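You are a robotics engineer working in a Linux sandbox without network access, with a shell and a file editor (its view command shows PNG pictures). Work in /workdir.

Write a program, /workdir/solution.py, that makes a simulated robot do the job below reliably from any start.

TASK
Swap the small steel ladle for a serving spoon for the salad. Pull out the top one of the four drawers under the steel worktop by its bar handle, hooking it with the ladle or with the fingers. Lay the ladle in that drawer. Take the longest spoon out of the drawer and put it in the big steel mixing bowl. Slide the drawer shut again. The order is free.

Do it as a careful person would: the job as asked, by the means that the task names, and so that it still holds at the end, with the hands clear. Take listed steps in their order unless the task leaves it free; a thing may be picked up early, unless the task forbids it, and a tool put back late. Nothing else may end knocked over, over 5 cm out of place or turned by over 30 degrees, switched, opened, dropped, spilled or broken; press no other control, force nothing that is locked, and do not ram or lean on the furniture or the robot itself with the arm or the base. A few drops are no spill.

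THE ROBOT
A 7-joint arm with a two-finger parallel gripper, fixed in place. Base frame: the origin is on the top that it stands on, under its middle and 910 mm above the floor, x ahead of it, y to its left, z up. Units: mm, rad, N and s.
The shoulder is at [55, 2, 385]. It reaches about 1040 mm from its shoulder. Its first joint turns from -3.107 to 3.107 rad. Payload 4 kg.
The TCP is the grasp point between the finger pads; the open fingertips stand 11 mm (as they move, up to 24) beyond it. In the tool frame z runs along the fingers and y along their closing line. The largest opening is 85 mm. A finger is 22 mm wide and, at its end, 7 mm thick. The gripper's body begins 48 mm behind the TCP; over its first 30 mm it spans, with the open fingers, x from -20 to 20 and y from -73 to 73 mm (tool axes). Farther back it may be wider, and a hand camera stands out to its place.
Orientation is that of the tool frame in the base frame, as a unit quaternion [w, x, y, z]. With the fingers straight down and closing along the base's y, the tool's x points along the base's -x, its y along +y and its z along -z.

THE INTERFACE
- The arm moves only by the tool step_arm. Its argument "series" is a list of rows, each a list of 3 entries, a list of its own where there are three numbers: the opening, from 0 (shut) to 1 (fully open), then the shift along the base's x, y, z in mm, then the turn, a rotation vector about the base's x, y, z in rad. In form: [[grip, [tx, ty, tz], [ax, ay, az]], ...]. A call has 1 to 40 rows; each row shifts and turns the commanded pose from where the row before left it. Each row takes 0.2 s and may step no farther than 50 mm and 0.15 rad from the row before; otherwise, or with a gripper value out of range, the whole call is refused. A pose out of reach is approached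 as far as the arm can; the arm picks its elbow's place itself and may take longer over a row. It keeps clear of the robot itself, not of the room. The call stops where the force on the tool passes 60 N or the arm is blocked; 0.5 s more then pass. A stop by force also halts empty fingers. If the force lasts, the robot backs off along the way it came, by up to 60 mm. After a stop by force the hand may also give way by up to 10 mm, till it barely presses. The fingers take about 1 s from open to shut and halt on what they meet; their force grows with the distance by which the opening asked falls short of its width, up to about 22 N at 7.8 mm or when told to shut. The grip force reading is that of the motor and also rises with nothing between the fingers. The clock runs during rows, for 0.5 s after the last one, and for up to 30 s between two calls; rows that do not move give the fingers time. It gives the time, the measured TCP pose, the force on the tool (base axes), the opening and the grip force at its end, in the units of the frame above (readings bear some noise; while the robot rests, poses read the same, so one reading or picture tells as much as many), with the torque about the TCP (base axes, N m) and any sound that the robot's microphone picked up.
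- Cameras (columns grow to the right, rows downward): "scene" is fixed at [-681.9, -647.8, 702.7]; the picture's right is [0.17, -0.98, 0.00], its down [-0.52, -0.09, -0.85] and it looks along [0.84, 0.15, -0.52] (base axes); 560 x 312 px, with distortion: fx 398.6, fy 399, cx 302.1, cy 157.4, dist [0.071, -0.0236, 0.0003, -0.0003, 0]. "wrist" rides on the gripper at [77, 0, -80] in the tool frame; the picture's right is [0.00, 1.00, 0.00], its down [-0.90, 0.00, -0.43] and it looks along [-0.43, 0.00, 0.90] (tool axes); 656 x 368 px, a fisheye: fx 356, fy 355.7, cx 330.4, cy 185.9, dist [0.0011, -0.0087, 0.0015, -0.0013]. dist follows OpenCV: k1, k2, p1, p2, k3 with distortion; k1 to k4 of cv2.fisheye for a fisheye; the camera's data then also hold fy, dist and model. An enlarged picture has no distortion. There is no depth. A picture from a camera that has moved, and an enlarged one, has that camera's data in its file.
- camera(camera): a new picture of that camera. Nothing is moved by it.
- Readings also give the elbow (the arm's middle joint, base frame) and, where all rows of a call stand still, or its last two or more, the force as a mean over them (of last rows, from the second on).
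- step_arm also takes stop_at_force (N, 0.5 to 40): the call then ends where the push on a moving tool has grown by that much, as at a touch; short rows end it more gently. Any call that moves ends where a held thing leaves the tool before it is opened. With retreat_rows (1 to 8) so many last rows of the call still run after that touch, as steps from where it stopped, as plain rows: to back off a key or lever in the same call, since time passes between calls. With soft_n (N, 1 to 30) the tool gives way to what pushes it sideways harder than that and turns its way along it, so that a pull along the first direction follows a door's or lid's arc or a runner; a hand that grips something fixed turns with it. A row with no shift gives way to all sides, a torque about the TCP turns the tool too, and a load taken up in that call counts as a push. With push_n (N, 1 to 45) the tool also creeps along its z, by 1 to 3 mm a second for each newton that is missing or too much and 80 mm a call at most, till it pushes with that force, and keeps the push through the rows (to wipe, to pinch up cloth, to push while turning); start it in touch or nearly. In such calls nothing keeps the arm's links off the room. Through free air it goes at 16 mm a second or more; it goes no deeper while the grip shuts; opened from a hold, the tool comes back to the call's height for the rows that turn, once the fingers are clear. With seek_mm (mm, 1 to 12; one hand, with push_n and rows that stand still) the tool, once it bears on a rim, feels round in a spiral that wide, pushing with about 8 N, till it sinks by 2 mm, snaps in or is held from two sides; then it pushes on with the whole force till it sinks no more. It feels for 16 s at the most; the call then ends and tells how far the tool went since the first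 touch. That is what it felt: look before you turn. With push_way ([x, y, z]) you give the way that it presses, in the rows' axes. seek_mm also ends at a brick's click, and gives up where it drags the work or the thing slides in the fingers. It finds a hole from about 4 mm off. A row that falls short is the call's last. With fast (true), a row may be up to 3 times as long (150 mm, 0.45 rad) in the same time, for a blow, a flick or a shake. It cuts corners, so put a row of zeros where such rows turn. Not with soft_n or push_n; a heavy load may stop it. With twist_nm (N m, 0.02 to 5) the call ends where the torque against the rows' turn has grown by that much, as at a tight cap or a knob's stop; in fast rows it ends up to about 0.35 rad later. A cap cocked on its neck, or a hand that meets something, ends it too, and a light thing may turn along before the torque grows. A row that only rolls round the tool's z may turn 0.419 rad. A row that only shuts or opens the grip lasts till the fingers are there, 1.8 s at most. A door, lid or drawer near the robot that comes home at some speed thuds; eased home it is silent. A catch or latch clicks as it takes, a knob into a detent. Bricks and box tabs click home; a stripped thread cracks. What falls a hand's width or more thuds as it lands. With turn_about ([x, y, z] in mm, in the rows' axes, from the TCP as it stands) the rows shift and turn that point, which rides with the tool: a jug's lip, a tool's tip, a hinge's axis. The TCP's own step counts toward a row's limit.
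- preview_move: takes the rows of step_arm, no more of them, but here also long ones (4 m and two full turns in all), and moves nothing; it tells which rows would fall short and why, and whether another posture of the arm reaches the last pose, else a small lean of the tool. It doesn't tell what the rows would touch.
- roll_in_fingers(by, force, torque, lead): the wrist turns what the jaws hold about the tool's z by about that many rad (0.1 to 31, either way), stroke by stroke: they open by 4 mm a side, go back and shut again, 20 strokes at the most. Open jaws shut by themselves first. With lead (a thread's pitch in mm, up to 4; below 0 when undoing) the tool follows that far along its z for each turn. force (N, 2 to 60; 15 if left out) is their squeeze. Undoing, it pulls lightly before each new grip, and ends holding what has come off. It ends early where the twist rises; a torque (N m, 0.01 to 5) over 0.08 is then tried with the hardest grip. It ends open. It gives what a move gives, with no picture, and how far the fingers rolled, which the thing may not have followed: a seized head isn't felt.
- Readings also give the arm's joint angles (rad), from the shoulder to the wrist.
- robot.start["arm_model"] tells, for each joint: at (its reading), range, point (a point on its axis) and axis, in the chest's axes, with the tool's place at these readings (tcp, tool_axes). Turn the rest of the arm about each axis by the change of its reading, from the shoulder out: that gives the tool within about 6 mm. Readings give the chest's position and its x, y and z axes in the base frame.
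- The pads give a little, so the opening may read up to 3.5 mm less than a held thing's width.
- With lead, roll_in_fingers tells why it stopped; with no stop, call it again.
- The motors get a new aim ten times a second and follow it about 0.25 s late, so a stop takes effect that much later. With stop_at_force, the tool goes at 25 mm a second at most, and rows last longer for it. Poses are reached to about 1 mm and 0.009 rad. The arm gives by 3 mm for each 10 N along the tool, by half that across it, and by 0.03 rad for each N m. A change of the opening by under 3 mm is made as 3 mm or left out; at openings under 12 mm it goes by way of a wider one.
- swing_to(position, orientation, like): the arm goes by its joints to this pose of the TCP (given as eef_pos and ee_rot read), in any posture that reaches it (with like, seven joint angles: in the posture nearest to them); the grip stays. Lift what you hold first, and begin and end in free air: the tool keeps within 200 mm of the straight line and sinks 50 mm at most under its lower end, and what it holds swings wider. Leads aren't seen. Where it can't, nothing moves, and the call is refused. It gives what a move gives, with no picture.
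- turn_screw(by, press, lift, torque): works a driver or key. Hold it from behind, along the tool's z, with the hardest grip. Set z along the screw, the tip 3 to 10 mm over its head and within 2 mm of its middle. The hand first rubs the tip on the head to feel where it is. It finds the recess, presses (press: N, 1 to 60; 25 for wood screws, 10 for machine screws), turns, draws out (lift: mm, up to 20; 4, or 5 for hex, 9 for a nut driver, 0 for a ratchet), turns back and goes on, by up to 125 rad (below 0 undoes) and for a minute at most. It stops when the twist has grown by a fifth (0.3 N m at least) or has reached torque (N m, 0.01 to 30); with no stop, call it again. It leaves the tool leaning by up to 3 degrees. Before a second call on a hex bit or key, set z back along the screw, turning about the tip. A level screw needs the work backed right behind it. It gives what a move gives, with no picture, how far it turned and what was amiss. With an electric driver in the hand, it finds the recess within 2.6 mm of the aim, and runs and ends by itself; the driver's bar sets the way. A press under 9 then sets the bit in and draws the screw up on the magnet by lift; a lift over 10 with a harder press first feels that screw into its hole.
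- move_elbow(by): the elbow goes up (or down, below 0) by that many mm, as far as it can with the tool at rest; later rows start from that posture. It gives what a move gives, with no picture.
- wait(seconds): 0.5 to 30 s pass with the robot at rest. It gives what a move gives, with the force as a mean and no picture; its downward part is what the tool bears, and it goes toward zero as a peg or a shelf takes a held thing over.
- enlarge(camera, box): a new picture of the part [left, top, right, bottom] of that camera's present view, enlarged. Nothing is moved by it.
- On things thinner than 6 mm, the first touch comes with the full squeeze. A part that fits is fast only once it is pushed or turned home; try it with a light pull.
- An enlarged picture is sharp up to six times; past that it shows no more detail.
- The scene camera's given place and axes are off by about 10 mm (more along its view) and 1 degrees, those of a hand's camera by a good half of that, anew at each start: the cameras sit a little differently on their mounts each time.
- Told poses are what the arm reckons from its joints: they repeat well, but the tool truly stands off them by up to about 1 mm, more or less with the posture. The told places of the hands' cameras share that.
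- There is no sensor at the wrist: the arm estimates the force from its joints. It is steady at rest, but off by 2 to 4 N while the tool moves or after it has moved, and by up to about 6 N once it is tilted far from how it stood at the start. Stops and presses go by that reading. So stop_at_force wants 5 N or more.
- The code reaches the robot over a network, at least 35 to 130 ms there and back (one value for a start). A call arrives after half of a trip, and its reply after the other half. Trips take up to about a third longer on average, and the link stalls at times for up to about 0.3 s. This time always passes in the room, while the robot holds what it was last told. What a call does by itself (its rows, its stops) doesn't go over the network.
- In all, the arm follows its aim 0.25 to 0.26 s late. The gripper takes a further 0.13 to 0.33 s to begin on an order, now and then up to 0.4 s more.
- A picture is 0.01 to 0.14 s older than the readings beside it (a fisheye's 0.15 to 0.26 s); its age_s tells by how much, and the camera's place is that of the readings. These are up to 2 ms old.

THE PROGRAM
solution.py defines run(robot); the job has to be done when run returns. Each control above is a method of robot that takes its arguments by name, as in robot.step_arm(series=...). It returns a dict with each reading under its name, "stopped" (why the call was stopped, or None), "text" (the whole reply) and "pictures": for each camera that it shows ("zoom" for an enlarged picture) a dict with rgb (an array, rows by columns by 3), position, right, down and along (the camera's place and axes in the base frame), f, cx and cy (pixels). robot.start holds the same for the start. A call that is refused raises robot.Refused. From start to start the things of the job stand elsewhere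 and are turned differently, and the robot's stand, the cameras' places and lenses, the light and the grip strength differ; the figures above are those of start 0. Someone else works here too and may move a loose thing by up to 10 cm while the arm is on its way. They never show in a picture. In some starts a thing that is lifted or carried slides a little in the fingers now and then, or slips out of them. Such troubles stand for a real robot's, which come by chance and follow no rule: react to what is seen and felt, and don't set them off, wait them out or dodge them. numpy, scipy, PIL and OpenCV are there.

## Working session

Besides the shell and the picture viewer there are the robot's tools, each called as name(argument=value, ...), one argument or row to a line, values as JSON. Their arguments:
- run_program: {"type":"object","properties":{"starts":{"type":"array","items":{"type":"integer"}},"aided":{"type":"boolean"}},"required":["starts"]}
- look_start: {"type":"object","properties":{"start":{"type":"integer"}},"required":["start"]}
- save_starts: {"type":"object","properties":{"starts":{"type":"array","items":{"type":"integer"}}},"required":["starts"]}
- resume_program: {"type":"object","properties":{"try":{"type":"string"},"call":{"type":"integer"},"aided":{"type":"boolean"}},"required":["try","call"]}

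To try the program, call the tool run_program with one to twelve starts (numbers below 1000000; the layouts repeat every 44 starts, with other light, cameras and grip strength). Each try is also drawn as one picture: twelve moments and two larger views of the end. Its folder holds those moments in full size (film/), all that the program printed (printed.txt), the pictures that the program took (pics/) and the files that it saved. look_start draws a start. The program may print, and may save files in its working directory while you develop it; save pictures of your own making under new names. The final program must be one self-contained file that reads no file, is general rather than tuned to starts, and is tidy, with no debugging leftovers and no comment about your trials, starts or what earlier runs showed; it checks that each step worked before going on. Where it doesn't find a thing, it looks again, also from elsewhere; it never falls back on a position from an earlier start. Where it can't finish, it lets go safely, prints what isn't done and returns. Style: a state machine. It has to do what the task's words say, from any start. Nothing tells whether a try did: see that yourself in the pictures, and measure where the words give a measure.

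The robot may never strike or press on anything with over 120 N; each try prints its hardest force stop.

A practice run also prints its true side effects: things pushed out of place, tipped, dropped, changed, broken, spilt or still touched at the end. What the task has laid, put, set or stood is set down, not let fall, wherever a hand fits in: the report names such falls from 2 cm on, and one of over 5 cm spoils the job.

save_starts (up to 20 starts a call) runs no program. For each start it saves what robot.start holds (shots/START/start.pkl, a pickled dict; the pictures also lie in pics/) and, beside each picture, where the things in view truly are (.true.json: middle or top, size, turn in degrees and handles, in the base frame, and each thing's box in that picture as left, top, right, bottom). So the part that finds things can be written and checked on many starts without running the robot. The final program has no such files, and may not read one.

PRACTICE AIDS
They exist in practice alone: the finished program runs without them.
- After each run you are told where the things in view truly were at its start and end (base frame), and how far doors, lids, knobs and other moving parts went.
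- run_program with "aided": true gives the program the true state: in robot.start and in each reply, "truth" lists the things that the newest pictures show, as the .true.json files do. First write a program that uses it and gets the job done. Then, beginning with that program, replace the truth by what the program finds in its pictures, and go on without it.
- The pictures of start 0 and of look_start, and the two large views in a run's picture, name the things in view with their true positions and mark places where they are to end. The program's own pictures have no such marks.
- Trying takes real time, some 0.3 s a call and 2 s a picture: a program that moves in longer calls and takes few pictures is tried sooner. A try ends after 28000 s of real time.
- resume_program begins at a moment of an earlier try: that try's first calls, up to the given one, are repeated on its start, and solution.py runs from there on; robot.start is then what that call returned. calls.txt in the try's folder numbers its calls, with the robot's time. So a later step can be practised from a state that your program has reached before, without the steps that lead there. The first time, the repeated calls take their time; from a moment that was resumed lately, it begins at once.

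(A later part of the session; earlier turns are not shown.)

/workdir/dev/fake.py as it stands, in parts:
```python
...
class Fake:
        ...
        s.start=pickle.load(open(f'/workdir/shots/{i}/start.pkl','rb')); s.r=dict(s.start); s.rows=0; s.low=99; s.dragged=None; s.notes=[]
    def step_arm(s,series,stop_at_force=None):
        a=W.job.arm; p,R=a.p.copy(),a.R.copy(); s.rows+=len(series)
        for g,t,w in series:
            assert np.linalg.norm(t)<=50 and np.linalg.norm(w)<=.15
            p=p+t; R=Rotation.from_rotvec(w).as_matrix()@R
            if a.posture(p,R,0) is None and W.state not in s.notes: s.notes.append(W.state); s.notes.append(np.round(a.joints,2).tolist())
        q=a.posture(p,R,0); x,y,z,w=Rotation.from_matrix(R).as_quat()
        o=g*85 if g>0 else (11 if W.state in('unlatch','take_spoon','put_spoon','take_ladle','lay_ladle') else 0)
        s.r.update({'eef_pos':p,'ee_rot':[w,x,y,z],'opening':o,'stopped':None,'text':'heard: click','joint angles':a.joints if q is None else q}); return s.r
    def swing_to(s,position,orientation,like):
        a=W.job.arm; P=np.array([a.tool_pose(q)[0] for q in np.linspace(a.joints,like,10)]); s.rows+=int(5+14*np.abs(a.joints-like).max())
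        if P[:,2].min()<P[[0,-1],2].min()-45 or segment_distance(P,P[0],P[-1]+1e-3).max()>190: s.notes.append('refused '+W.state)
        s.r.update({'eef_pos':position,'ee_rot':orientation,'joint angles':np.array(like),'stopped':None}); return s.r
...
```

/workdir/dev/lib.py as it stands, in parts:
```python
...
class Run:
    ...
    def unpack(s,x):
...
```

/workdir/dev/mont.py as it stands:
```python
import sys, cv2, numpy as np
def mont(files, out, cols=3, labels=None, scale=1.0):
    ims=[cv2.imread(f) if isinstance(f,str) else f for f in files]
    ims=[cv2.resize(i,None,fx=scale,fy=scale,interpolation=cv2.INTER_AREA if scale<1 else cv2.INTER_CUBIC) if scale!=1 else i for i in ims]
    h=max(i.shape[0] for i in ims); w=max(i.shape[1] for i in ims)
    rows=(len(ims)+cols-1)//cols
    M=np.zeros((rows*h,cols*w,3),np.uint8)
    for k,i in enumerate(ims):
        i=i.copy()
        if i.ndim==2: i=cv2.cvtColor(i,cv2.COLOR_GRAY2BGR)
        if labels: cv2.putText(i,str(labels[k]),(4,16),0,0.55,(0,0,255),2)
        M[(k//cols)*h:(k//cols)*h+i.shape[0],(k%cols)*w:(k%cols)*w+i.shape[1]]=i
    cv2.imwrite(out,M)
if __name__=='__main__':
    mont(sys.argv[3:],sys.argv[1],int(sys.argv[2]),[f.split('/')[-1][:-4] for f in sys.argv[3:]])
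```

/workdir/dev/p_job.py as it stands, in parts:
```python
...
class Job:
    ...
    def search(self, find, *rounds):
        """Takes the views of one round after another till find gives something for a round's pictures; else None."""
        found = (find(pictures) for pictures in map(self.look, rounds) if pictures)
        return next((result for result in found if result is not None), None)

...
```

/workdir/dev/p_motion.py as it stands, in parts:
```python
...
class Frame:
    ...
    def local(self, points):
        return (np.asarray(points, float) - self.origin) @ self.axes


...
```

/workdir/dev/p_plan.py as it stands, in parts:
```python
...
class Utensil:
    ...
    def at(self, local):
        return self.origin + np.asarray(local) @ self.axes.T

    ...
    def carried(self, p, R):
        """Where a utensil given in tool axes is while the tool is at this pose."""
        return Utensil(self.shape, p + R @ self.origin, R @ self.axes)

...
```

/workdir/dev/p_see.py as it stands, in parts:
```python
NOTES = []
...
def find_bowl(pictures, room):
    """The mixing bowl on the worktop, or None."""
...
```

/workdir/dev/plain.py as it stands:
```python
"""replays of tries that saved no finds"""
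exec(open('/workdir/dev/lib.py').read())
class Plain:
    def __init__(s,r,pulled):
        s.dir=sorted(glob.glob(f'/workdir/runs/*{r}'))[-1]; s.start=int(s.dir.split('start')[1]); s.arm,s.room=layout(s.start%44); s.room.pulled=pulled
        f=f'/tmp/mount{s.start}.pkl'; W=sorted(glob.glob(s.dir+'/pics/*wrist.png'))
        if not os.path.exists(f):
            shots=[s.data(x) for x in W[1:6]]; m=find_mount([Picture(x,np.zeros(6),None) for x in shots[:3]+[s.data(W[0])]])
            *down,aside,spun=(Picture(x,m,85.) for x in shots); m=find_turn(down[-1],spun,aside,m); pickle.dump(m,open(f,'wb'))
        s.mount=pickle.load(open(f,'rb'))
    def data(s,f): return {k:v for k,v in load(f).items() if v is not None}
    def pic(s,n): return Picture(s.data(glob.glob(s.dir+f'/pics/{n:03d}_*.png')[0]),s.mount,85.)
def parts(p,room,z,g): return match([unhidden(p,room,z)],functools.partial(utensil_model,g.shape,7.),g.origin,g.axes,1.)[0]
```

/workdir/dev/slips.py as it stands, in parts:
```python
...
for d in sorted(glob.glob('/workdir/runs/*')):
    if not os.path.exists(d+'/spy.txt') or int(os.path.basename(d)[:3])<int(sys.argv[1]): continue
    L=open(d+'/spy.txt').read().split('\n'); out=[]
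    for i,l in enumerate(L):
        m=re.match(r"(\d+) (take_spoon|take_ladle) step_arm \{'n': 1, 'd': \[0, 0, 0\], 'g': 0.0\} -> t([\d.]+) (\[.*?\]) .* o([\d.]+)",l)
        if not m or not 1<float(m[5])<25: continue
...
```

run_program(
  starts=[1012,1013,1014,1015,1016,1017,1018,1019,1020,1021,1022,1023],
)

```text
start 1012: the program ran to its end; ended at 365 s after 159 calls; force stops 0; side effects: none; picture: runs/038_start1012/film.png
truly, at the start (base frame, mm): top drawer middle [549.0, -370.0, -131.0], slid to 0.0 (shut 0.0, open 475.0); sauce ladle middle [613.0, -463.0, 30.0], turned 138.0 degrees; steel mixing bowl middle [254.0, -158.0, 63.0], turned 144.0 degrees; toaster oven temperature dial middle [597.0, -140.0, 192.0], turned to 0.0 degrees (shut 0.0, open 270.0); toaster oven timer dial middle [597.0, -140.0, 94.0], turned to 0.0 degrees (shut 0.0, open 270.0); toaster oven door middle [451.0, 25.0, 143.0], turned to -0.0 degrees (shut 0.0, open 88.0); tongs middle [637.0, -212.0, 15.0], turned 46.0 degrees
truly, at the end (base frame, mm): top drawer middle [549.0, -370.0, -131.0], slid to 0.0 (shut 0.0, open 475.0); serving spoon middle [196.0, -151.0, 84.0], turned -8.0 degrees; steel mixing bowl middle [254.0, -158.0, 63.0], turned 144.0 degrees; toaster oven door middle [451.0, 25.0, 143.0], turned to -0.0 degrees (shut 0.0, open 88.0); toaster oven temperature dial middle [597.0, -140.0, 192.0], turned to 0.0 degrees (shut 0.0, open 270.0)
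truly, parts that move: top drawer slides from 0 (shut) to 475 (open) mm: 0 at the start, 0 to 397 on the way, 0 at the end; toaster oven temperature dial turns from 0 (shut) to 270 (open) degrees: 0 at the start, 0 to 0 on the way, 0 at the end; toaster oven timer dial turns from 0 (shut) to 270 (open) degrees: 0 at the start, 0 to 0 on the way, 0 at the end; toaster oven door turns from 0 (shut) to 88 (open) degrees: -0 at the start, -0 to -0 on the way, -0 at the end; second drawer slides from 0 (shut) to 475 (open) mm: 0 at the start, 0 to 0 on the way, 0 at the end; third drawer slides from 0 (shut) to 475 (open) mm: 0 at the start, 0 to 0 on the way, 0 at the end; induction hob heat dial turns from 210 (shut) to 0 (open) degrees: 210 at the start, 210 to 210 on the way, 210 at the end
Done.

start 1013: the program ran to its end; ended at 383 s after 169 calls; force stops 0; side effects: none; picture: runs/038_start1013/film.png
truly, at the start (base frame, mm): top drawer middle [370.0, 549.0, -131.0], slid to 0.0 (shut 0.0, open 475.0); sauce ladle middle [617.0, 583.0, 30.0], turned 173.0 degrees; steel mixing bowl middle [280.0, 279.0, 63.0], turned -136.0 degrees; toaster oven temperature dial middle [141.0, 597.0, 192.0], turned to 0.0 degrees (shut 0.0, open 270.0); toaster oven door middle [-25.0, 451.0, 143.0], turned to -0.0 degrees (shut 0.0, open 88.0); toaster oven timer dial middle [141.0, 597.0, 94.0], turned to 0.0 degrees (shut 0.0, open 270.0)
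truly, at the end (base frame, mm): top drawer middle [370.0, 549.0, -131.0], slid to 0.0 (shut 0.0, open 475.0); serving spoon middle [237.0, 318.0, 84.0], turned -31.0 degrees; steel mixing bowl middle [280.0, 278.0, 63.0], turned -136.0 degrees; toaster oven temperature dial middle [141.0, 597.0, 192.0], turned to 0.0 degrees (shut 0.0, open 270.0); toaster oven door middle [-25.0, 451.0, 143.0], turned to -0.0 degrees (shut 0.0, open 88.0)
truly, parts that move: top drawer slides from 0 (shut) to 475 (open) mm: 0 at the start, 0 to 466.9 on the way, 0 at the end; toaster oven temperature dial turns from 0 (shut) to 270 (open) degrees: 0 at the start, 0 to 0 on the way, 0 at the end; toaster oven door turns from 0 (shut) to 88 (open) degrees: -0 at the start, -0 to -0 on the way, -0 at the end; toaster oven timer dial turns from 0 (shut) to 270 (open) degrees: 0 at the start, 0 to 0 on the way, 0 at the end; second drawer slides from 0 (shut) to 475 (open) mm: 0 at the start, 0 to 0 on the way, 0 at the end; third drawer slides from 0 (shut) to 475 (open) mm: 0 at the start, 0 to 0 on the way, 0 at the end
Done.

start 1014: the program ran to its end; ended at 357 s after 157 calls; force stops 0; side effects: none; picture: runs/038_start1014/film.png
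truly, at the start (base frame, mm): top drawer middle [600.0, 127.0, -131.0], slid to 0.0 (shut 0.0, open 475.0); sauce ladle middle [733.0, -6.0, 30.0], turned -147.0 degrees; steel mixing bowl middle [349.0, 66.0, 63.0], turned -71.0 degrees; toaster oven temperature dial middle [472.0, 323.0, 192.0], turned to 0.0 degrees (shut 0.0, open 270.0); toaster oven timer dial middle [472.0, 323.0, 94.0], turned to 0.0 degrees (shut 0.0, open 270.0); toaster oven door middle [251.0, 337.0, 143.0], turned to -0.0 degrees (shut 0.0, open 88.0); tongs middle [550.0, 301.0, 15.0], turned 91.0 degrees; toaster oven middle [290.0, 497.0, 130.0], turned 0.0 degrees
truly, at the end (base frame, mm): top drawer middle [600.0, 127.0, -131.0], slid to -0.0 (shut 0.0, open 475.0); serving spoon middle [315.0, 124.0, 87.0], turned -58.0 degrees; steel mixing bowl middle [349.0, 66.0, 63.0], turned -71.0 degrees; toaster oven temperature dial middle [472.0, 323.0, 192.0], turned to 0.0 degrees (shut 0.0, open 270.0); toaster oven door middle [251.0, 337.0, 143.0], turned to -0.0 degrees (shut 0.0, open 88.0); toaster oven timer dial middle [472.0, 323.0, 94.0], turned to 0.0 degrees (shut 0.0, open 270.0)
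truly, parts that move: top drawer slides from 0 (shut) to 475 (open) mm: 0 at the start, 0 to 466.3 on the way, -0 at the end; toaster oven temperature dial turns from 0 (shut) to 270 (open) degrees: 0 at the start, 0 to 0 on the way, 0 at the end; toaster oven timer dial turns from 0 (shut) to 270 (open) degrees: 0 at the start, 0 to 0 on the way, 0 at the end; toaster oven door turns from 0 (shut) to 88 (open) degrees: -0 at the start, -0 to -0 on the way, -0 at the end; second drawer slides from 0 (shut) to 475 (open) mm: 0 at the start, 0 to 0 on the way, 0 at the end; third drawer slides from 0 (shut) to 475 (open) mm: 0 at the start, 0 to 0 on the way, 0 at the end; induction hob heat dial turns from 210 (shut) to 0 (open) degrees: 210 at the start, 210 to 210 on the way, 210 at the end
Done.

start 1015: the program ran to its end; ended at 351 s after 153 calls; force stops 0; side effects: none; picture: runs/038_start1015/film.png
truly, at the start (base frame, mm): top drawer middle [650.0, 77.0, -131.0], slid to 0.0 (shut 0.0, open 475.0); sauce ladle middle [749.0, -15.0, 30.0], turned -62.0 degrees; steel mixing bowl middle [520.0, -10.0, 63.0], turned 0.0 degrees; toaster oven door middle [301.0, 287.0, 143.0], turned to -0.0 degrees (shut 0.0, open 88.0)
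truly, at the end (base frame, mm): top drawer middle [650.0, 77.0, -131.0], slid to 0.0 (shut 0.0, open 475.0); serving spoon middle [508.0, 51.0, 85.0], turned -80.0 degrees; steel mixing bowl middle [520.0, -10.0, 63.0], turned 0.0 degrees; toaster oven temperature dial middle [522.0, 273.0, 192.0], turned to 0.0 degrees (shut 0.0, open 270.0)
truly, parts that move: top drawer slides from 0 (shut) to 475 (open) mm: 0 at the start, 0 to 407.1 on the way, 0 at the end; toaster oven door turns from 0 (shut) to 88 (open) degrees: -0 at the start, -0 to -0 on the way, -0 at the end; toaster oven temperature dial turns from 0 (shut) to 270 (open) degrees: 0 at the start, 0 to 0 on the way, 0 at the end; toaster oven timer dial turns from 0 (shut) to 270 (open) degrees: 0 at the start, 0 to 0 on the way, 0 at the end; second drawer slides from 0 (shut) to 475 (open) mm: 0 at the start, 0 to 0 on the way, 0 at the end; third drawer slides from 0 (shut) to 475 (open) mm: 0 at the start, 0 to 0 on the way, 0 at the end
Done.

start 1016: the program ran to its end; ended at 351 s after 150 calls; force stops 0; side effects: none; picture: runs/038_start1016/film.png
truly, at the start (base frame, mm): top drawer middle [585.0, -405.0, -131.0], slid to 0.0 (shut 0.0, open 475.0); sauce ladle middle [639.0, -664.0, 30.0], turned 148.0 degrees; steel mixing bowl middle [431.0, -375.0, 63.0], turned -45.0 degrees
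truly, at the end (base frame, mm): serving spoon middle [484.0, -332.0, 87.0], turned -139.0 degrees; steel mixing bowl middle [432.0, -375.0, 63.0], turned -45.0 degrees; toaster oven temperature dial middle [632.0, -176.0, 192.0], turned to 0.0 degrees (shut 0.0, open 270.0); toaster oven timer dial middle [632.0, -176.0, 94.0], turned to 0.0 degrees (shut 0.0, open 270.0); toaster oven door middle [487.0, -10.0, 143.0], turned to -0.0 degrees (shut 0.0, open 88.0)
truly, parts that move: top drawer slides from 0 (shut) to 475 (open) mm: 0 at the start, 0 to 360.5 on the way, 0 at the end; toaster oven temperature dial turns from 0 (shut) to 270 (open) degrees: 0 at the start, 0 to 0 on the way, 0 at the end; toaster oven door turns from 0 (shut) to 88 (open) degrees: -0 at the start, -0 to -0 on the way, -0 at the end; toaster oven timer dial turns from 0 (shut) to 270 (open) degrees: 0 at the start, 0 to 0 on the way, 0 at the end; second drawer slides from 0 (shut) to 475 (open) mm: 0 at the start, 0 to 0 on the way, 0 at the end; third drawer slides from 0 (shut) to 475 (open) mm: 0 at the start, 0 to 0 on the way, 0 at the end
Done.

start 1017: the program ran to its end; ended at 404 s after 177 calls; force stops 0; side effects: none; picture: runs/038_start1017/film.png
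truly, at the start (base frame, mm): top drawer middle [700.0, 127.0, -131.0], slid to 0.0 (shut 0.0, open 475.0); sauce ladle middle [788.0, -6.0, 30.0], turned 108.0 degrees; steel mixing bowl middle [425.0, 31.0, 63.0], turned -157.0 degrees; toaster oven temperature dial middle [572.0, 323.0, 192.0], turned to 0.0 degrees (shut 0.0, open 270.0); toaster oven door middle [351.0, 337.0, 143.0], turned to -0.0 degrees (shut 0.0, open 88.0); toaster oven timer dial middle [572.0, 323.0, 94.0], turned to 0.0 degrees (shut 0.0, open 270.0); tongs middle [650.0, 301.0, 15.0], turned 91.0 degrees
truly, at the end (base frame, mm): top drawer middle [700.0, 127.0, -131.0], slid to 0.0 (shut 0.0, open 475.0); serving spoon middle [413.0, 95.0, 86.0], turned -80.0 degrees; steel mixing bowl middle [425.0, 31.0, 63.0], turned -157.0 degrees; toaster oven door middle [351.0, 337.0, 143.0], turned to -0.0 degrees (shut 0.0, open 88.0); toaster oven temperature dial middle [572.0, 323.0, 192.0], turned to 0.0 degrees (shut 0.0, open 270.0)
truly, parts that move: top drawer slides from 0 (shut) to 475 (open) mm: 0 at the start, 0 to 415 on the way, 0 at the end; toaster oven temperature dial turns from 0 (shut) to 270 (open) degrees: 0 at the start, 0 to 0 on the way, 0 at the end; toaster oven door turns from 0 (shut) to 88 (open) degrees: -0 at the start, -0 to -0 on the way, -0 at the end; toaster oven timer dial turns from 0 (shut) to 270 (open) degrees: 0 at the start, 0 to 0 on the way, 0 at the end; second drawer slides from 0 (shut) to 475 (open) mm: 0 at the start, 0 to 0 on the way, 0 at the end; third drawer slides from 0 (shut) to 475 (open) mm: 0 at the start, 0 to 0 on the way, 0 at the end; induction hob heat dial turns from 210 (shut) to 0 (open) degrees: 210 at the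 start, 210 to 210 on the way, 210 at the end
Done.

start 1018: the program ran to its end; ended at 372 s after 161 calls; force stops 0; side effects: none; picture: runs/038_start1018/film.png
truly, at the start (base frame, mm): top drawer middle [650.0, 127.0, -131.0], slid to 0.0 (shut 0.0, open 475.0); sauce ladle middle [875.0, 4.0, 30.0], turned 133.0 degrees; steel mixing bowl middle [366.0, 112.0, 63.0], turned -41.0 degrees
truly, at the end (base frame, mm): top drawer middle [650.0, 127.0, -131.0], slid to 0.0 (shut 0.0, open 475.0); serving spoon middle [325.0, 162.0, 86.0], turned -49.0 degrees; steel mixing bowl middle [366.0, 112.0, 63.0], turned -41.0 degrees; toaster oven door middle [301.0, 337.0, 143.0], turned to -0.0 degrees (shut 0.0, open 88.0); toaster oven temperature dial middle [522.0, 323.0, 192.0], turned to 0.0 degrees (shut 0.0, open 270.0); toaster oven timer dial middle [522.0, 323.0, 94.0], turned to 0.0 degrees (shut 0.0, open 270.0)
truly, parts that move: top drawer slides from 0 (shut) to 475 (open) mm: 0 at the start, 0 to 455 on the way, 0 at the end; toaster oven temperature dial turns from 0 (shut) to 270 (open) degrees: 0 at the start, 0 to 0 on the way, 0 at the end; toaster oven door turns from 0 (shut) to 88 (open) degrees: -0 at the start, -0 to -0 on the way, -0 at the end; toaster oven timer dial turns from 0 (shut) to 270 (open) degrees: 0 at the start, 0 to 0 on the way, 0 at the end; second drawer slides from 0 (shut) to 475 (open) mm: 0 at the start, 0 to 0 on the way, 0 at the end; third drawer slides from 0 (shut) to 475 (open) mm: 0 at the start, 0 to 0 on the way, 0 at the end; induction hob heat dial turns from 210 (shut) to 0 (open) degrees: 210 at the start, 210 to 210 on the way, 210 at the end
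Done.

start 1019: the program ran to its end; ended at 349 s after 160 calls; force stops 0; side effects: none; picture: runs/038_start1019/film.png
truly, at the start (base frame, mm): top drawer middle [550.0, -127.0, -131.0], slid to 0.0 (shut 0.0, open 475.0); sauce ladle middle [335.0, -55.0, 30.0], turned -4.0 degrees; steel mixing bowl middle [917.0, -69.0, 63.0], turned 99.0 degrees; toaster oven temperature dial middle [678.0, -323.0, 192.0], turned to 0.0 degrees (shut 0.0, open 270.0); honey bread middle [288.0, -299.0, 27.0]; toaster oven timer dial middle [678.0, -323.0, 94.0], turned to 0.0 degrees (shut 0.0, open 270.0); large plate middle [292.0, -299.0, 23.0], turned 180.0 degrees; foil sheet middle [290.0, -303.0, 18.0], its own corners [[348.0, -241.0, 19.0], [228.0, -243.0, 18.0], [230.0, -361.0, 19.0], [353.0, -363.0, 20.0]], 100% lying open; chopping board middle [306.0, -297.0, 6.0], turned 180.0 degrees
truly, at the end (base frame, mm): top drawer middle [550.0, -127.0, -131.0], slid to 0.0 (shut 0.0, open 475.0); serving spoon middle [977.0, -78.0, 85.0], turned 171.0 degrees; steel mixing bowl middle [917.0, -69.0, 63.0], turned 99.0 degrees; toaster oven temperature dial middle [678.0, -323.0, 192.0], turned to 0.0 degrees (shut 0.0, open 270.0); toaster oven door middle [899.0, -337.0, 143.0], turned to -0.0 degrees (shut 0.0, open 88.0); toaster oven timer dial middle [678.0, -323.0, 94.0], turned to 0.0 degrees (shut 0.0, open 270.0)
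truly, parts that move: top drawer slides from 0 (shut) to 475 (open) mm: 0 at the start, 0 to 465.7 on the way, 0 at the end; toaster oven temperature dial turns from 0 (shut) to 270 (open) degrees: 0 at the start, 0 to 0 on the way, 0 at the end; toaster oven timer dial turns from 0 (shut) to 270 (open) degrees: 0 at the start, 0 to 0 on the way, 0 at the end; toaster oven door turns from 0 (shut) to 88 (open) degrees: -0 at the start, -0 to -0 on the way, -0 at the end; second drawer slides from 0 (shut) to 475 (open) mm: 0 at the start, 0 to 0 on the way, 0 at the end; third drawer slides from 0 (shut) to 475 (open) mm: 0 at the start, 0 to 0 on the way, 0 at the end; induction hob heat dial turns from 210 (shut) to 0 (open) degrees: 210 at the start, 210 to 210 on the way, 210 at the end
Done.

start 1020: the program ran to its end; ended at 416 s after 186 calls; force stops 0; side effects: none; picture: runs/038_start1020/film.png
truly, at the start (base frame, mm): top drawer middle [700.0, 127.0, -131.0], slid to 0.0 (shut 0.0, open 475.0); sauce ladle middle [914.0, 32.0, 30.0], turned -81.0 degrees; steel mixing bowl middle [441.0, 18.0, 63.0], turned -101.0 degrees; toaster oven temperature dial middle [572.0, 323.0, 192.0], turned to 0.0 degrees (shut 0.0, open 270.0); toaster oven door middle [351.0, 337.0, 143.0], turned to -0.0 degrees (shut 0.0, open 88.0); toaster oven timer dial middle [572.0, 323.0, 94.0], turned to 0.0 degrees (shut 0.0, open 270.0); toaster oven middle [390.0, 497.0, 130.0], turned 0.0 degrees; tongs middle [650.0, 301.0, 15.0], turned 91.0 degrees
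truly, at the end (base frame, mm): top drawer middle [700.0, 127.0, -131.0], slid to 0.0 (shut 0.0, open 475.0); serving spoon middle [420.0, 81.0, 87.0], turned -69.0 degrees; steel mixing bowl middle [441.0, 18.0, 63.0], turned -101.0 degrees; toaster oven temperature dial middle [572.0, 323.0, 192.0], turned to 0.0 degrees (shut 0.0, open 270.0); toaster oven door middle [351.0, 337.0, 143.0], turned to -0.0 degrees (shut 0.0, open 88.0)
truly, parts that move: top drawer slides from 0 (shut) to 475 (open) mm: 0 at the start, 0 to 419.4 on the way, 0 at the end; toaster oven temperature dial turns from 0 (shut) to 270 (open) degrees: 0 at the start, 0 to 0 on the way, 0 at the end; toaster oven door turns from 0 (shut) to 88 (open) degrees: -0 at the start, -0 to -0 on the way, -0 at the end; toaster oven timer dial turns from 0 (shut) to 270 (open) degrees: 0 at the start, 0 to 0 on the way, 0 at the end; second drawer slides from 0 (shut) to 475 (open) mm: 0 at the start, 0 to 0 on the way, 0 at the end; third drawer slides from 0 (shut) to 475 (open) mm: 0 at the start, 0 to 0 on the way, 0 at the end; induction hob heat dial turns from 210 (shut) to 0 (open) degrees: 210 at the start, 210 to 210 on the way, 210 at the end
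PUT_SPOON: the spoon has left the fingers
Done.

start 1021: the program ran to its end; ended at 912 s after 372 calls; force stops 0; side effects: mixing bowl was pushed out of place; soup spoon was pushed out of place; picture: runs/038_start1021/film.png
truly, at the start (base frame, mm): top drawer middle [479.0, -370.0, -131.0], slid to 0.0 (shut 0.0, open 475.0); sauce ladle middle [572.0, -636.0, 30.0], turned -75.0 degrees; steel mixing bowl middle [204.0, -226.0, 63.0], turned 38.0 degrees; toaster oven door middle [381.0, 25.0, 143.0], turned to -0.0 degrees (shut 0.0, open 88.0); toaster oven temperature dial middle [526.0, -141.0, 192.0], turned to 0.0 degrees (shut 0.0, open 270.0)
truly, at the end (base frame, mm): top drawer middle [479.0, -370.0, -131.0], slid to 0.0 (shut 0.0, open 475.0); steel mixing bowl middle [254.0, -125.0, 63.0], turned 58.0 degrees; toaster oven door middle [381.0, 25.0, 143.0], turned to -0.0 degrees (shut 0.0, open 88.0); toaster oven temperature dial middle [526.0, -141.0, 192.0], turned to 0.0 degrees (shut 0.0, open 270.0)
truly, parts that move: top drawer slides from 0 (shut) to 475 (open) mm: 0 at the start, 0 to 384 on the way, 0 at the end; toaster oven door turns from 0 (shut) to 88 (open) degrees: -0 at the start, -0 to -0 on the way, -0 at the end; toaster oven temperature dial turns from 0 (shut) to 270 (open) degrees: 0 at the start, 0 to 0 on the way, 0 at the end; toaster oven timer dial turns from 0 (shut) to 270 (open) degrees: 0 at the start, 0 to 0 on the way, 0 at the end; second drawer slides from 0 (shut) to 475 (open) mm: 0 at the start, 0 to 0 on the way, 0 at the end; third drawer slides from 0 (shut) to 475 (open) mm: 0 at the start, 0 to 0 on the way, 0 at the end; induction hob heat dial turns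 from 210 (shut) to 0 (open) degrees: 210 at the start, 210 to 210 on the way, 210 at the end
PUT_SPOON: the bowl is out of reach with this hold of the spoon
TAKE_SPOON: the spoon has left the fingers
TAKE_SPOON: the spoon is out of reach
TAKE_SPOON: the spoon is out of reach
TAKE_SPOON: the spoon is out of reach
TAKE_SPOON: the spoon is out of reach
LAY_LADLE: the ladle has left the fingers
Not done: the longest spoon is not in the bowl.

start 1022: the program ran to its end; ended at 365 s after 162 calls; force stops 0; side effects: none; picture: runs/038_start1022/film.png
truly, at the start (base frame, mm): top drawer middle [650.0, -127.0, -131.0], slid to 0.0 (shut 0.0, open 475.0); sauce ladle middle [347.0, 36.0, 30.0], turned 21.0 degrees; steel mixing bowl middle [780.0, -40.0, 63.0], turned 180.0 degrees
truly, at the end (base frame, mm): top drawer middle [650.0, -127.0, -131.0], slid to -0.0 (shut 0.0, open 475.0); serving spoon middle [810.0, -92.0, 84.0], turned 121.0 degrees; steel mixing bowl middle [780.0, -40.0, 63.0], turned 180.0 degrees; toaster oven temperature dial middle [778.0, -323.0, 192.0], turned to 0.0 degrees (shut 0.0, open 270.0); toaster oven timer dial middle [778.0, -323.0, 94.0], turned to 0.0 degrees (shut 0.0, open 270.0)
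truly, parts that move: top drawer slides from 0 (shut) to 475 (open) mm: 0 at the start, 0 to 453.2 on the way, -0 at the end; toaster oven temperature dial turns from 0 (shut) to 270 (open) degrees: 0 at the start, 0 to 0 on the way, 0 at the end; toaster oven timer dial turns from 0 (shut) to 270 (open) degrees: 0 at the start, 0 to 0 on the way, 0 at the end; toaster oven door turns from 0 (shut) to 88 (open) degrees: -0 at the start, -0 to -0 on the way, -0 at the end; second drawer slides from 0 (shut) to 475 (open) mm: 0 at the start, 0 to 0 on the way, 0 at the end; third drawer slides from 0 (shut) to 475 (open) mm: 0 at the start, 0 to 0 on the way, 0 at the end
Done.

start 1023: the program ran to its end; ended at 358 s after 159 calls; force stops 0; side effects: none; picture: runs/038_start1023/film.png
truly, at the start (base frame, mm): top drawer middle [650.0, -127.0, -131.0], slid to 0.0 (shut 0.0, open 475.0); sauce ladle middle [581.0, -28.0, 30.0], turned 128.0 degrees; steel mixing bowl middle [885.0, -25.0, 63.0], turned -90.0 degrees; toaster oven temperature dial middle [778.0, -323.0, 192.0], turned to 0.0 degrees (shut 0.0, open 270.0)
truly, at the end (base frame, mm): top drawer middle [650.0, -127.0, -131.0], slid to 0.0 (shut 0.0, open 475.0); serving spoon middle [944.0, -25.0, 84.0], turned 179.0 degrees; steel mixing bowl middle [885.0, -25.0, 63.0], turned -90.0 degrees; toaster oven temperature dial middle [778.0, -323.0, 192.0], turned to 0.0 degrees (shut 0.0, open 270.0); toaster oven timer dial middle [778.0, -323.0, 94.0], turned to 0.0 degrees (shut 0.0, open 270.0); toaster oven door middle [999.0, -337.0, 143.0], turned to -0.0 degrees (shut 0.0, open 88.0)
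truly, parts that move: top drawer slides from 0 (shut) to 475 (open) mm: 0 at the start, 0 to 452.9 on the way, 0 at the end; toaster oven temperature dial turns from 0 (shut) to 270 (open) degrees: 0 at the start, 0 to 0 on the way, 0 at the end; toaster oven timer dial turns from 0 (shut) to 270 (open) degrees: 0 at the start, 0 to 0 on the way, 0 at the end; toaster oven door turns from 0 (shut) to 88 (open) degrees: -0 at the start, -0 to -0 on the way, -0 at the end; second drawer slides from 0 (shut) to 475 (open) mm: 0 at the start, 0 to 0 on the way, 0 at the end; third drawer slides from 0 (shut) to 475 (open) mm: 0 at the start, 0 to 0 on the way, 0 at the end; induction hob heat dial turns from 210 (shut) to 0 (open) degrees: 210 at the start, 210 to 210 on the way, 210 at the end
Done.
```

View /workdir/runs/038_start1021/film.png

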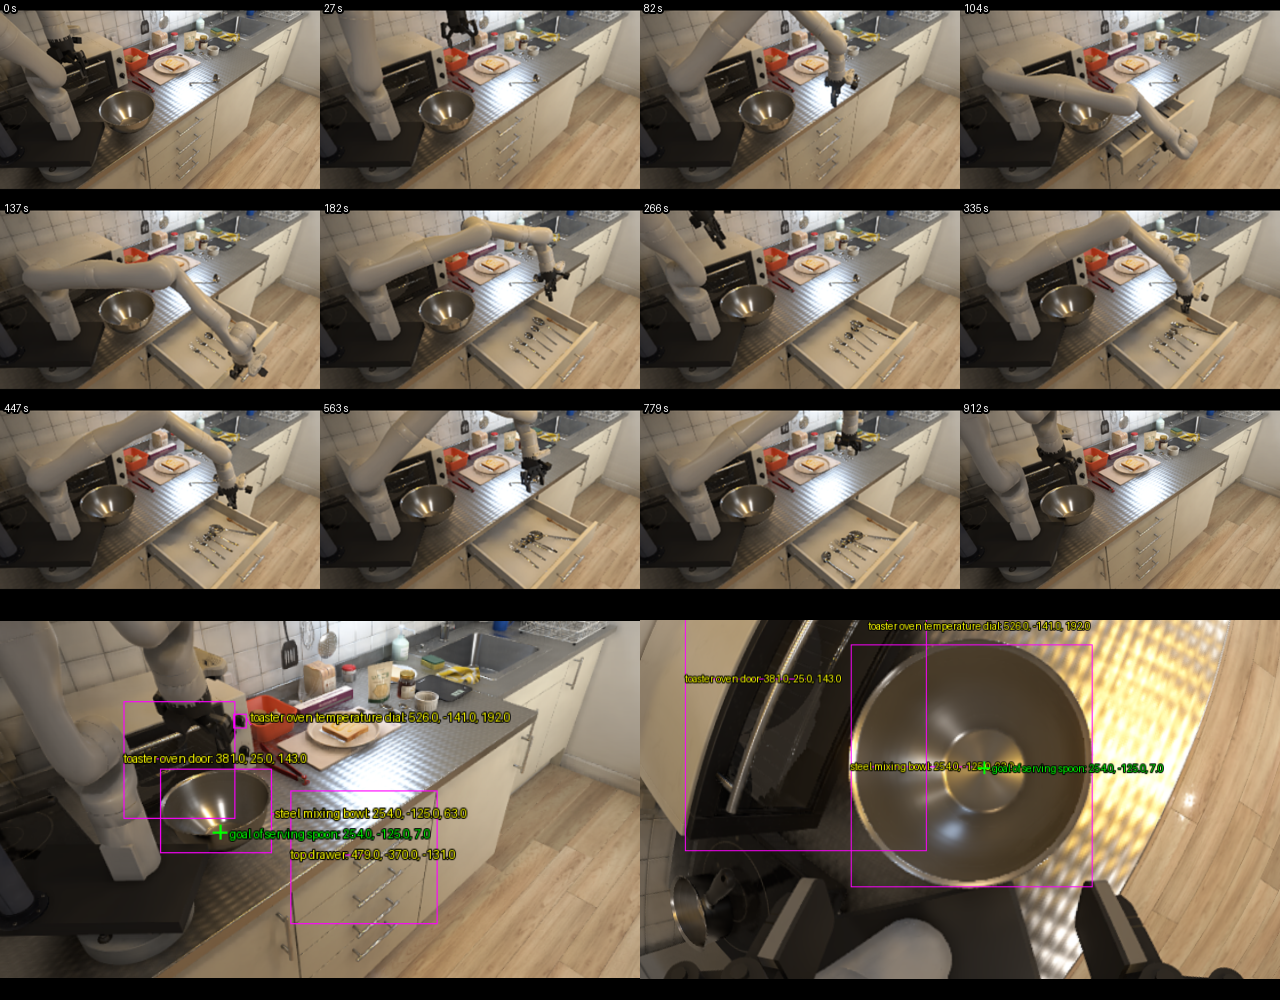

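```bash
cd /workdir/runs/038_start1021; ls pics/*.png | xargs -n1 basename | sed 's/.png//;s/_zoom//' | tr '\n' ' '; echo; sed -n 64,150p calls.txt | sed 's/step_arm/S/;s/swing_to/W/;s/ s / /' | tr '\n' ';'
```

```text
000_scene 000_wrist 006_wrist 009_wrist 013_wrist 018_wrist 024_wrist 029_wrist 036 041 045 064 080 087 092 097 101 105 123_wrist 126 143 147 152 156 160 182 189 193 197 201 215 232 246 254 260 264 269 272 281 287 291 296 299 308 314 318 322 326 332 336 339 356 359 363 367 371 375 394 399 412 417 420 
64 150.4 S;65 151.5 wait;66 151.6 enlarge;67 157.7 W;68 159.7 W;69 160.8 wait;70 160.9 enlarge;71 166.0 W;72 167.7 W;73 168.8 wait;74 169.0 enlarge;75 171.4 W;76 173.4 W;77 174.6 wait;78 174.7 enlarge;79 182.2 W;80 183.3 wait;81 183.4 enlarge;82 188.4 W;83 190.0 S;84 191.6 S;85 195.2 S;86 196.4 S;87 197.6 S;88 199.0 S;89 201.0 S;90 204.4 S;91 206.2 S;92 210.5 W;93 214.8 W;94 218.9 W;95 220.0 wait;96 220.1 camera;97 222.7 W;98 223.8 wait;99 223.9 enlarge;100 236.8 W;101 241.1 W;102 245.3 W;103 249.1 S;104 251.7 S;105 253.1 S;106 255.1 S;107 256.7 S;108 259.1 S;109 262.0 W;110 264.3 W;111 266.4 W;112 267.5 wait;113 267.6 enlarge;114 274.4 S;115 275.5 wait;116 275.6 enlarge;117 282.2 W;118 284.5 W;119 285.6 wait;120 285.7 enlarge;121 288.3 W;122 290.5 W;123 291.6 wait;124 291.7 enlarge;125 300.7 W;126 301.9 wait;127 302.0 enlarge;128 312.7 W;129 314.6 W;130 316.2 S;131 317.8 S;132 321.2 S;133 322.6 S;134 323.8 S;135 325.0 S;136 326.2 S;137 327.7 S;138 329.7 S;139 331.5 S;140 333.3 S;141 335.5 S;142 338.0 S;143 340.3 W;144 342.2 W;145 344.2 W;146 345.3 wait;147 345.4 enlarge;148 351.3 S;149 353.2 S;150 354.3 wait;
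```

```bash
cd /workdir/runs/038_start1021/pics; python - <<'E'
import sys,glob; sys.path.insert(0,'/workdir/dev')
from mont import mont
n=[87,105,123,126,143,160,182,189,201,215,232,246]
mont([glob.glob(f'{i:03d}_*.png')[0] for i in n],'/workdir/dev/m.png',6,n,.42)
E
cd /workdir; export OMP_NUM_THREADS=1; cat > /tmp/a.py <<'E'
exec(open('/workdir/dev/plain.py').read()); exec(open('/workdir/dev/p_job.py').read())
R=Plain('038_start1021',384.); room=R.room; F=room.frame; arm=R.arm
print('bowl0',F.local(room.bowl.foot).round(),'shoulder',F.local(arm.shoulder).round())
for n in(87,92,126,143,147,420):
    b=find_bowl([R.pic(n)],room); print(n,b and b.foot.round(),b and F.local(b.foot).round(),np.round(NOTES[-1],2))
E
timeout 300 python /tmp/a.py
```

```text
bowl0 [-296.  153.    0.] shoulder [-557.  211.  385.]
87 [ 201. -223.    1.] [-300.  152.    1.] [0.77 1.71]
92 [ 202. -224.    1.] [-299.  153.    1.] [0.63 1.3 ]
126 [ 254. -125.    1.] [-332.  260.    1.] [0.65 1.32]
143 [ 251. -123.    1.] [-335.  259.    1.] [0.78 1.81]
147 [ 254. -122.    1.] [-334.  261.    1.] [0.64 1.34]
420 [ 253. -125.    1.] [-333.  259.    1.] [0.66 1.04]
```

View /workdir/dev/m.png

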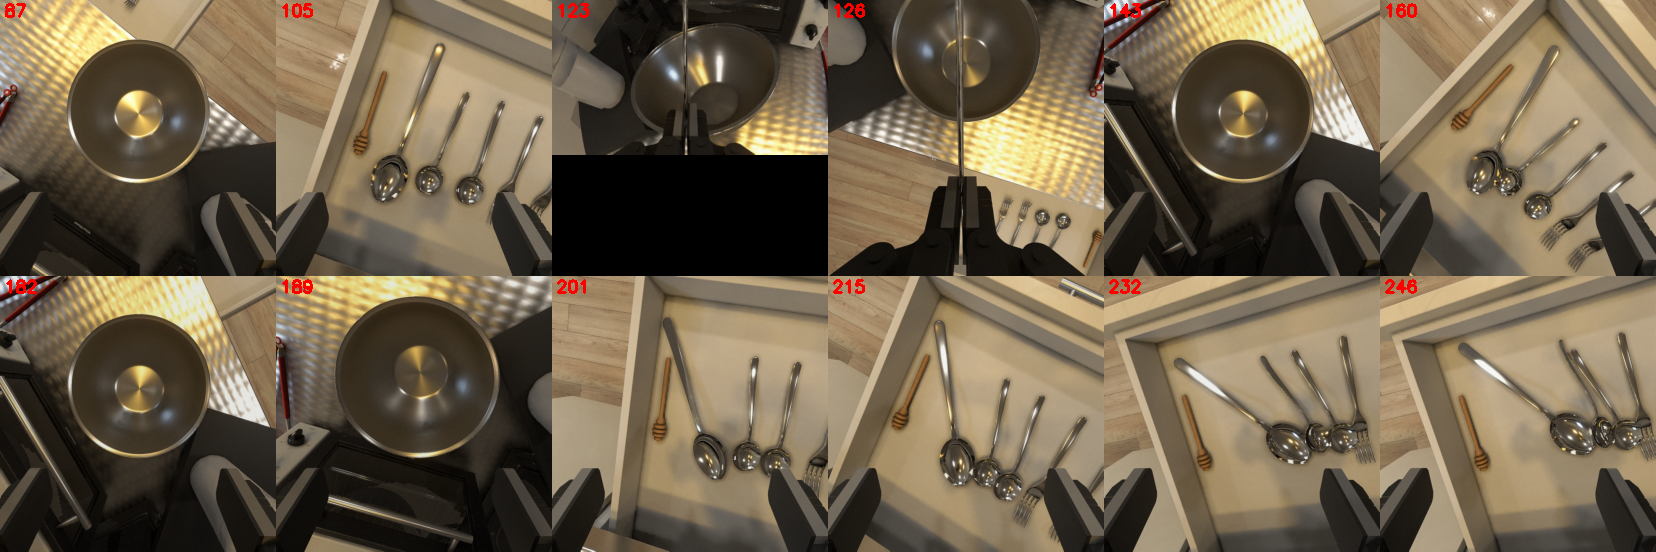

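```bash
cd /workdir; cat > solution.py <<'E'
import numpy as np
def run(robot):
    r=robot.wait(seconds=0.5); print(r['eef_pos'],r['ee_rot'],r['opening'],np.round(r['joint angles'],2).tolist(),r['elbow'])
    for c in('scene','wrist'):
        for t in robot.camera(camera=c).get('truth',[]):
            if t['name'] in('steel mixing bowl','serving spoon'): print(c,t['name'],t['centre'],t['yaw'],t['tilt'])
E
```

```text
(no output)
```

resume_program(
  try="038_start1021",
  call=93,
  aided=true,
)

```text
start 1021: the program ran to its end; ended at 216 s after 3 calls; force stops 0; side effects: serving spoon is still touched; picture: runs/039_start1021/film.png
truly, at the start (base frame, mm): top drawer middle [479.0, -370.0, -131.0], slid to 0.0 (shut 0.0, open 475.0); sauce ladle middle [572.0, -636.0, 30.0], turned -75.0 degrees; steel mixing bowl middle [204.0, -226.0, 63.0], turned 38.0 degrees; toaster oven door middle [381.0, 25.0, 143.0], turned to -0.0 degrees (shut 0.0, open 88.0); toaster oven temperature dial middle [526.0, -141.0, 192.0], turned to 0.0 degrees (shut 0.0, open 270.0)
truly, at the end (base frame, mm): top drawer middle [207.0, -642.0, -131.0], slid to 384.2 (shut 0.0, open 475.0); sauce ladle middle [572.0, -636.0, 30.0], turned -75.0 degrees; top drawer inside top [254.0, -595.0, -150.0], turned -45.0 degrees; serving spoon middle [268.0, -392.0, 160.0], turned 175.0 degrees; steel mixing bowl middle [204.0, -226.0, 63.0], turned 38.0 degrees; toaster oven temperature dial middle [526.0, -141.0, 192.0], turned to 0.0 degrees (shut 0.0, open 270.0); toaster oven timer dial middle [526.0, -141.0, 94.0], turned to 0.0 degrees (shut 0.0, open 270.0); fork middle [126.0, -595.0, -139.0], turned 43.0 degrees; tongs middle [566.0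, -212.0, 15.0], turned 46.0 degrees; fork middle [177.0, -634.0, -139.0], turned 45.0 degrees; soup spoon middle [217.0, -685.0, -140.0], turned 47.0 degrees; toaster oven door middle [381.0, 25.0, 143.0], turned to -0.0 degrees (shut 0.0, open 88.0); soup spoon middle [268.0, -725.0, -140.0], turned 43.0 degrees
truly, parts that move: top drawer slides from 0 (shut) to 475 (open) mm: 0 at the start, 0 to 384.2 on the way, 384.2 at the end; toaster oven door turns from 0 (shut) to 88 (open) degrees: -0 at the start, -0 to -0 on the way, -0 at the end; toaster oven temperature dial turns from 0 (shut) to 270 (open) degrees: 0 at the start, 0 to 0 on the way, 0 at the end; toaster oven timer dial turns from 0 (shut) to 270 (open) degrees: 0 at the start, 0 to 0 on the way, 0 at the end; second drawer slides from 0 (shut) to 475 (open) mm: 0 at the start, 0 to 0 on the way, 0 at the end; third drawer slides from 0 (shut) to 475 (open) mm: 0 at the start, 0 to 0 on the way, 0 at the end
[253.2, -392.3, 174.1] [-0.24, 0.967, -0.068, 0.059] 2.6 [-1.3, 0.87, 0.01, 1.44, -0.29, 1.27, 1.31] [142.1, -309.9, 658.0]
scene serving spoon [268.0, -392.0, 160.0] 175.0 65
scene steel mixing bowl [204.0, -226.0, 63.0] 38.0 0
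wrist serving spoon [268.0, -392.0, 160.0] 175.0 65
wrist steel mixing bowl [204.0, -226.0, 63.0] 38.0 0
```

resume_program(
  try="038_start1021",
  call=94,
  aided=true,
)

```text
start 1021: the program ran to its end; ended at 220 s after 3 calls; force stops 0; side effects: mixing bowl was pushed out of place; serving spoon is still touched; picture: runs/040_start1021/film.png
truly, at the start (base frame, mm): top drawer middle [479.0, -370.0, -131.0], slid to 0.0 (shut 0.0, open 475.0); sauce ladle middle [572.0, -636.0, 30.0], turned -75.0 degrees; steel mixing bowl middle [204.0, -226.0, 63.0], turned 38.0 degrees; toaster oven door middle [381.0, 25.0, 143.0], turned to -0.0 degrees (shut 0.0, open 88.0); toaster oven temperature dial middle [526.0, -141.0, 192.0], turned to 0.0 degrees (shut 0.0, open 270.0)
truly, at the end (base frame, mm): top drawer middle [207.0, -642.0, -131.0], slid to 384.2 (shut 0.0, open 475.0); sauce ladle middle [572.0, -636.0, 30.0], turned -75.0 degrees; top drawer inside top [254.0, -595.0, -150.0], turned -45.0 degrees; serving spoon middle [244.0, -183.0, 241.0], turned -126.0 degrees; steel mixing bowl middle [262.0, -105.0, 75.0], turned 57.0 degrees; toaster oven door middle [381.0, 25.0, 143.0], turned to -0.0 degrees (shut 0.0, open 88.0); toaster oven temperature dial middle [526.0, -141.0, 192.0], turned to 0.0 degrees (shut 0.0, open 270.0); toaster oven timer dial middle [526.0, -141.0, 94.0], turned to 0.0 degrees (shut 0.0, open 270.0); tongs middle [566.0, -212.0, 15.0], turned 46.0 degrees; induction hob heat dial middle [98.0, 169.0, 37.0], turned to 210.0 degrees (shut 210.0, open 0.0)
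truly, parts that move: top drawer slides from 0 (shut) to 475 (open) mm: 0 at the start, 0 to 384.2 on the way, 384.2 at the end; toaster oven door turns from 0 (shut) to 88 (open) degrees: -0 at the start, -0 to -0 on the way, -0 at the end; toaster oven temperature dial turns from 0 (shut) to 270 (open) degrees: 0 at the start, 0 to 0 on the way, 0 at the end; toaster oven timer dial turns from 0 (shut) to 270 (open) degrees: 0 at the start, 0 to 0 on the way, 0 at the end; induction hob heat dial turns from 210 (shut) to 0 (open) degrees: 210 at the start, 210 to 210 on the way, 210 at the end
[231.0, -198.8, 242.6] [-0.329, 0.797, 0.42, 0.282] 2.6 [-1.32, 0.73, -0.01, 1.84, -0.37, 1.42, 2.5] [124.0, -271.9, 700.2]
scene serving spoon [244.0, -183.0, 241.0] -126.0 81
scene steel mixing bowl [262.0, -105.0, 75.0] 57.0 20
wrist serving spoon [244.0, -183.0, 241.0] -126.0 81
wrist steel mixing bowl [262.0, -105.0, 75.0] 57.0 20
```

```bash
cd /workdir; cp dev/final_037.py solution.py; ls runs | tail -2; python - <<'E'
import sys,glob; sys.path.insert(0,'/workdir/dev')
from mont import mont
F=[]
for d in sorted(glob.glob('/workdir/runs/*_start1021'))[1:]: F+=sorted(glob.glob(d+'/pics/*scene.png'))[-1:]+sorted(glob.glob(d+'/pics/*wrist.png'))[-1:]
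mont(F,'/workdir/dev/m.png',2,[f[14:17] for f in F],1.)
E
```

```text
039_start1021
040_start1021
```

View /workdir/dev/m.png

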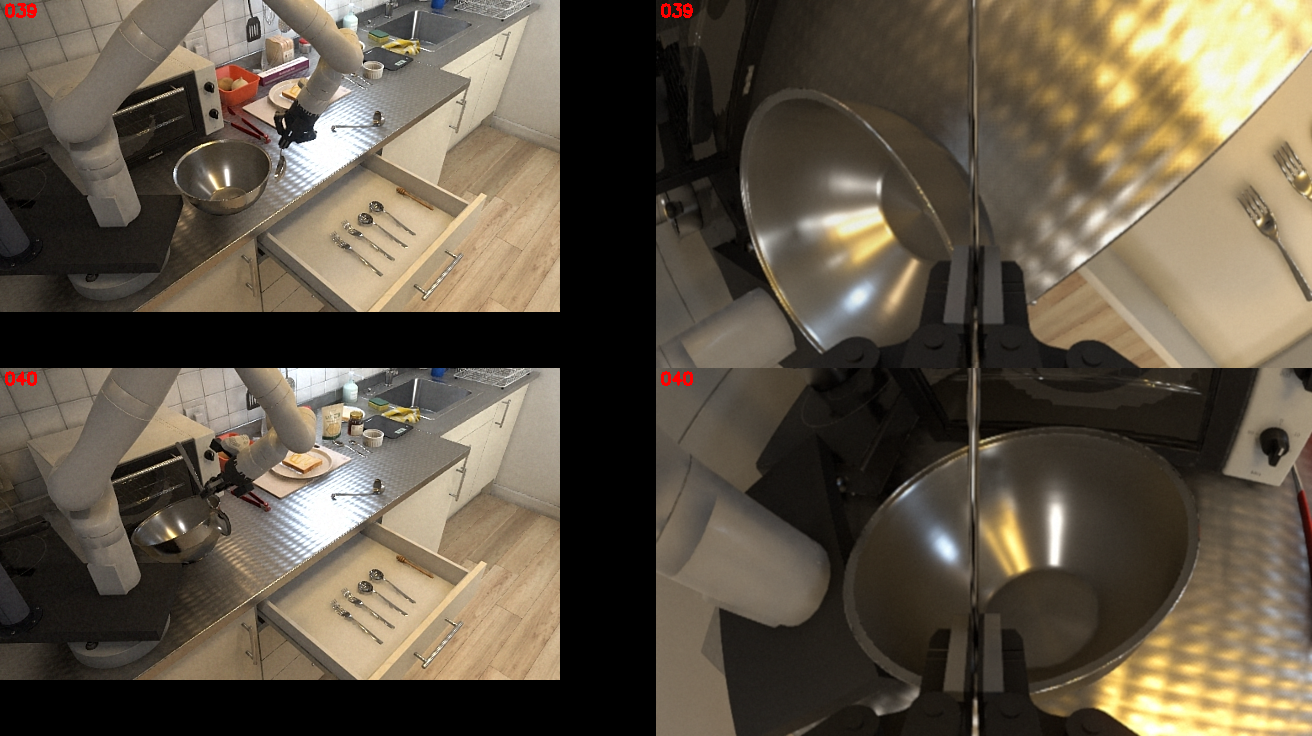

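```bash
cd /workdir; export OMP_NUM_THREADS=1; cat > /tmp/a.py <<'E'
exec(open('/workdir/dev/lib.py').read())
import re
rows=[]
for d in sorted(sum((glob.glob('/workdir/runs/'+g) for g in('02[2-9]_*','03[0-5]*')),[])):
    try: R=Run(os.path.basename(d))
    except Exception: continue
    last=-99
    for i,q in enumerate(R.pics):
        h=q.get('held')
        if not h or h[0]!='thing' or h[1]!='spoon' or 'serving spoon' not in q['T'] or q['call']-last<25: continue
        last=q['call']; p=R.pic(i); held=R.unpack(h); th=held.carried(p.p,p.R); t=q['T']['serving spoon']
        tilt=np.degrees(np.arccos(th.axes[2,2])); yaw=np.degrees(np.arctan2(th.axes[1,0],th.axes[0,0])); u=(-held.origin+[0,0,12])@held.axes
        L=[l for l in open(R.dir+'/spy.txt') if int(l.split()[0])<q['call'] and "'g': 0.0" in l and 'take_spoon' in l]; O=[float(re.search(r' o(-?[\d.]+)',l).group(1)) for l in L[-3:]]
        rows.append((q['opening'],R.name[-7:].replace('art','').replace('t',''),i,int(u[0]),int(np.degrees(np.arcsin(abs(held.axes[2,1])))),int(t['tilt']-tilt),int((t['yaw']-yaw+180)%360-180),int(np.linalg.norm(th.at([0,0,10.7])-t['centre'])),O))
print(len(rows)); rows.sort()
print('opening run pic u handroll dtilt dyaw dcentre openings')
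for r in rows:
    if r[0]<4.6 or abs(r[5])>14 or abs(r[6])>14 or r[7]>14: print(*r)
A=np.array([[r[0],r[3],r[4],r[5],r[6],r[7]] for r in rows]); print(np.percentile(np.abs(A),[5,25,50,75,95],axis=0).T.round(1))
E
timeout 500 python /tmp/a.py
```

```text
90
opening run pic u handroll dtilt dyaw dcentre openings
1.9 322 16 12 30 33 12 8 [1.9, 1.9, 1.9]
2.0 470 21 11 46 32 8 13 [3.2, 2.8, 2.4]
2.2 155 16 12 24 37 12 9 [2.2, 2.2, 2.2]
2.3 221 18 12 39 31 13 4 [9.6, 2.3, 2.3]
2.3 316 16 12 23 45 11 8 [2.3, 2.3, 2.3]
2.3 548 22 11 39 31 -13 4 [2.3, 2.3, 2.3]
2.4 133 26 11 47 31 13 4 [2.4, 2.4, 2.4]
2.4 141 16 12 20 40 10 5 [9.7, 9.7, 9.7]
2.4 332 16 11 32 29 -13 7 [2.4, 2.4, 2.4]
2.4 340 20 -7 17 42 10 10 [2.4, 2.4, 2.4]
2.4 449 16 12 20 41 7 7 [9.2, 9.2, 9.2]
2.4 460 23 11 29 31 -13 5 [2.4, 2.4, 2.4]
2.4 463 16 12 23 39 11 8 [2.4, 2.4, 2.4]
2.4 485 17 12 49 29 9 7 [2.4, 2.4, 2.4]
2.5 173 16 12 16 42 12 10 [2.5, 2.5, 2.5]
2.6 206 16 11 24 37 11 7 [2.6, 2.6, 2.6]
3.1 176 16 28 42 29 -4 5 [3.1, 3.1, 3.1]
3.1 205 16 27 26 31 -6 6 [7.9, 3.1, 3.1]
3.1 440 21 28 30 33 -3 9 [3.1, 3.1, 3.1]
3.1 469 16 27 27 32 -4 5 [7.9, 7.9, 7.9]
3.2 132 41 27 49 25 -6 2 [3.2, 3.2, 3.2]
3.2 330 16 27 31 35 2 7 [8.5, 8.5, 8.5]
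3.2 484 16 28 34 31 -4 6 [3.2, 3.2, 3.2]
3.2 513 16 27 28 31 -5 7 [8.0, 8.0, 8.0]
3.2 548 17 28 39 28 -7 3 [3.2, 3.2, 3.2]
3.3 117 21 27 27 31 -8 7 [3.3, 3.3, 3.3]
9.6 401 28 12 15 11 -2 15 [9.6, 9.6, 9.6]
10.4 334 15 12 29 102 -29 203 [10.8, 10.8, 10.8]
[[ 2.3  3.2  9.6  9.9 13.2]
 [11.  12.  12.  27.  28. ]
 [ 0.   1.   9.5 23.8 40.6]
 [ 0.   0.   1.  29.  40.6]
 [ 0.   0.   1.   4.  13. ]
 [ 0.   1.   2.   6.   9.5]]
```

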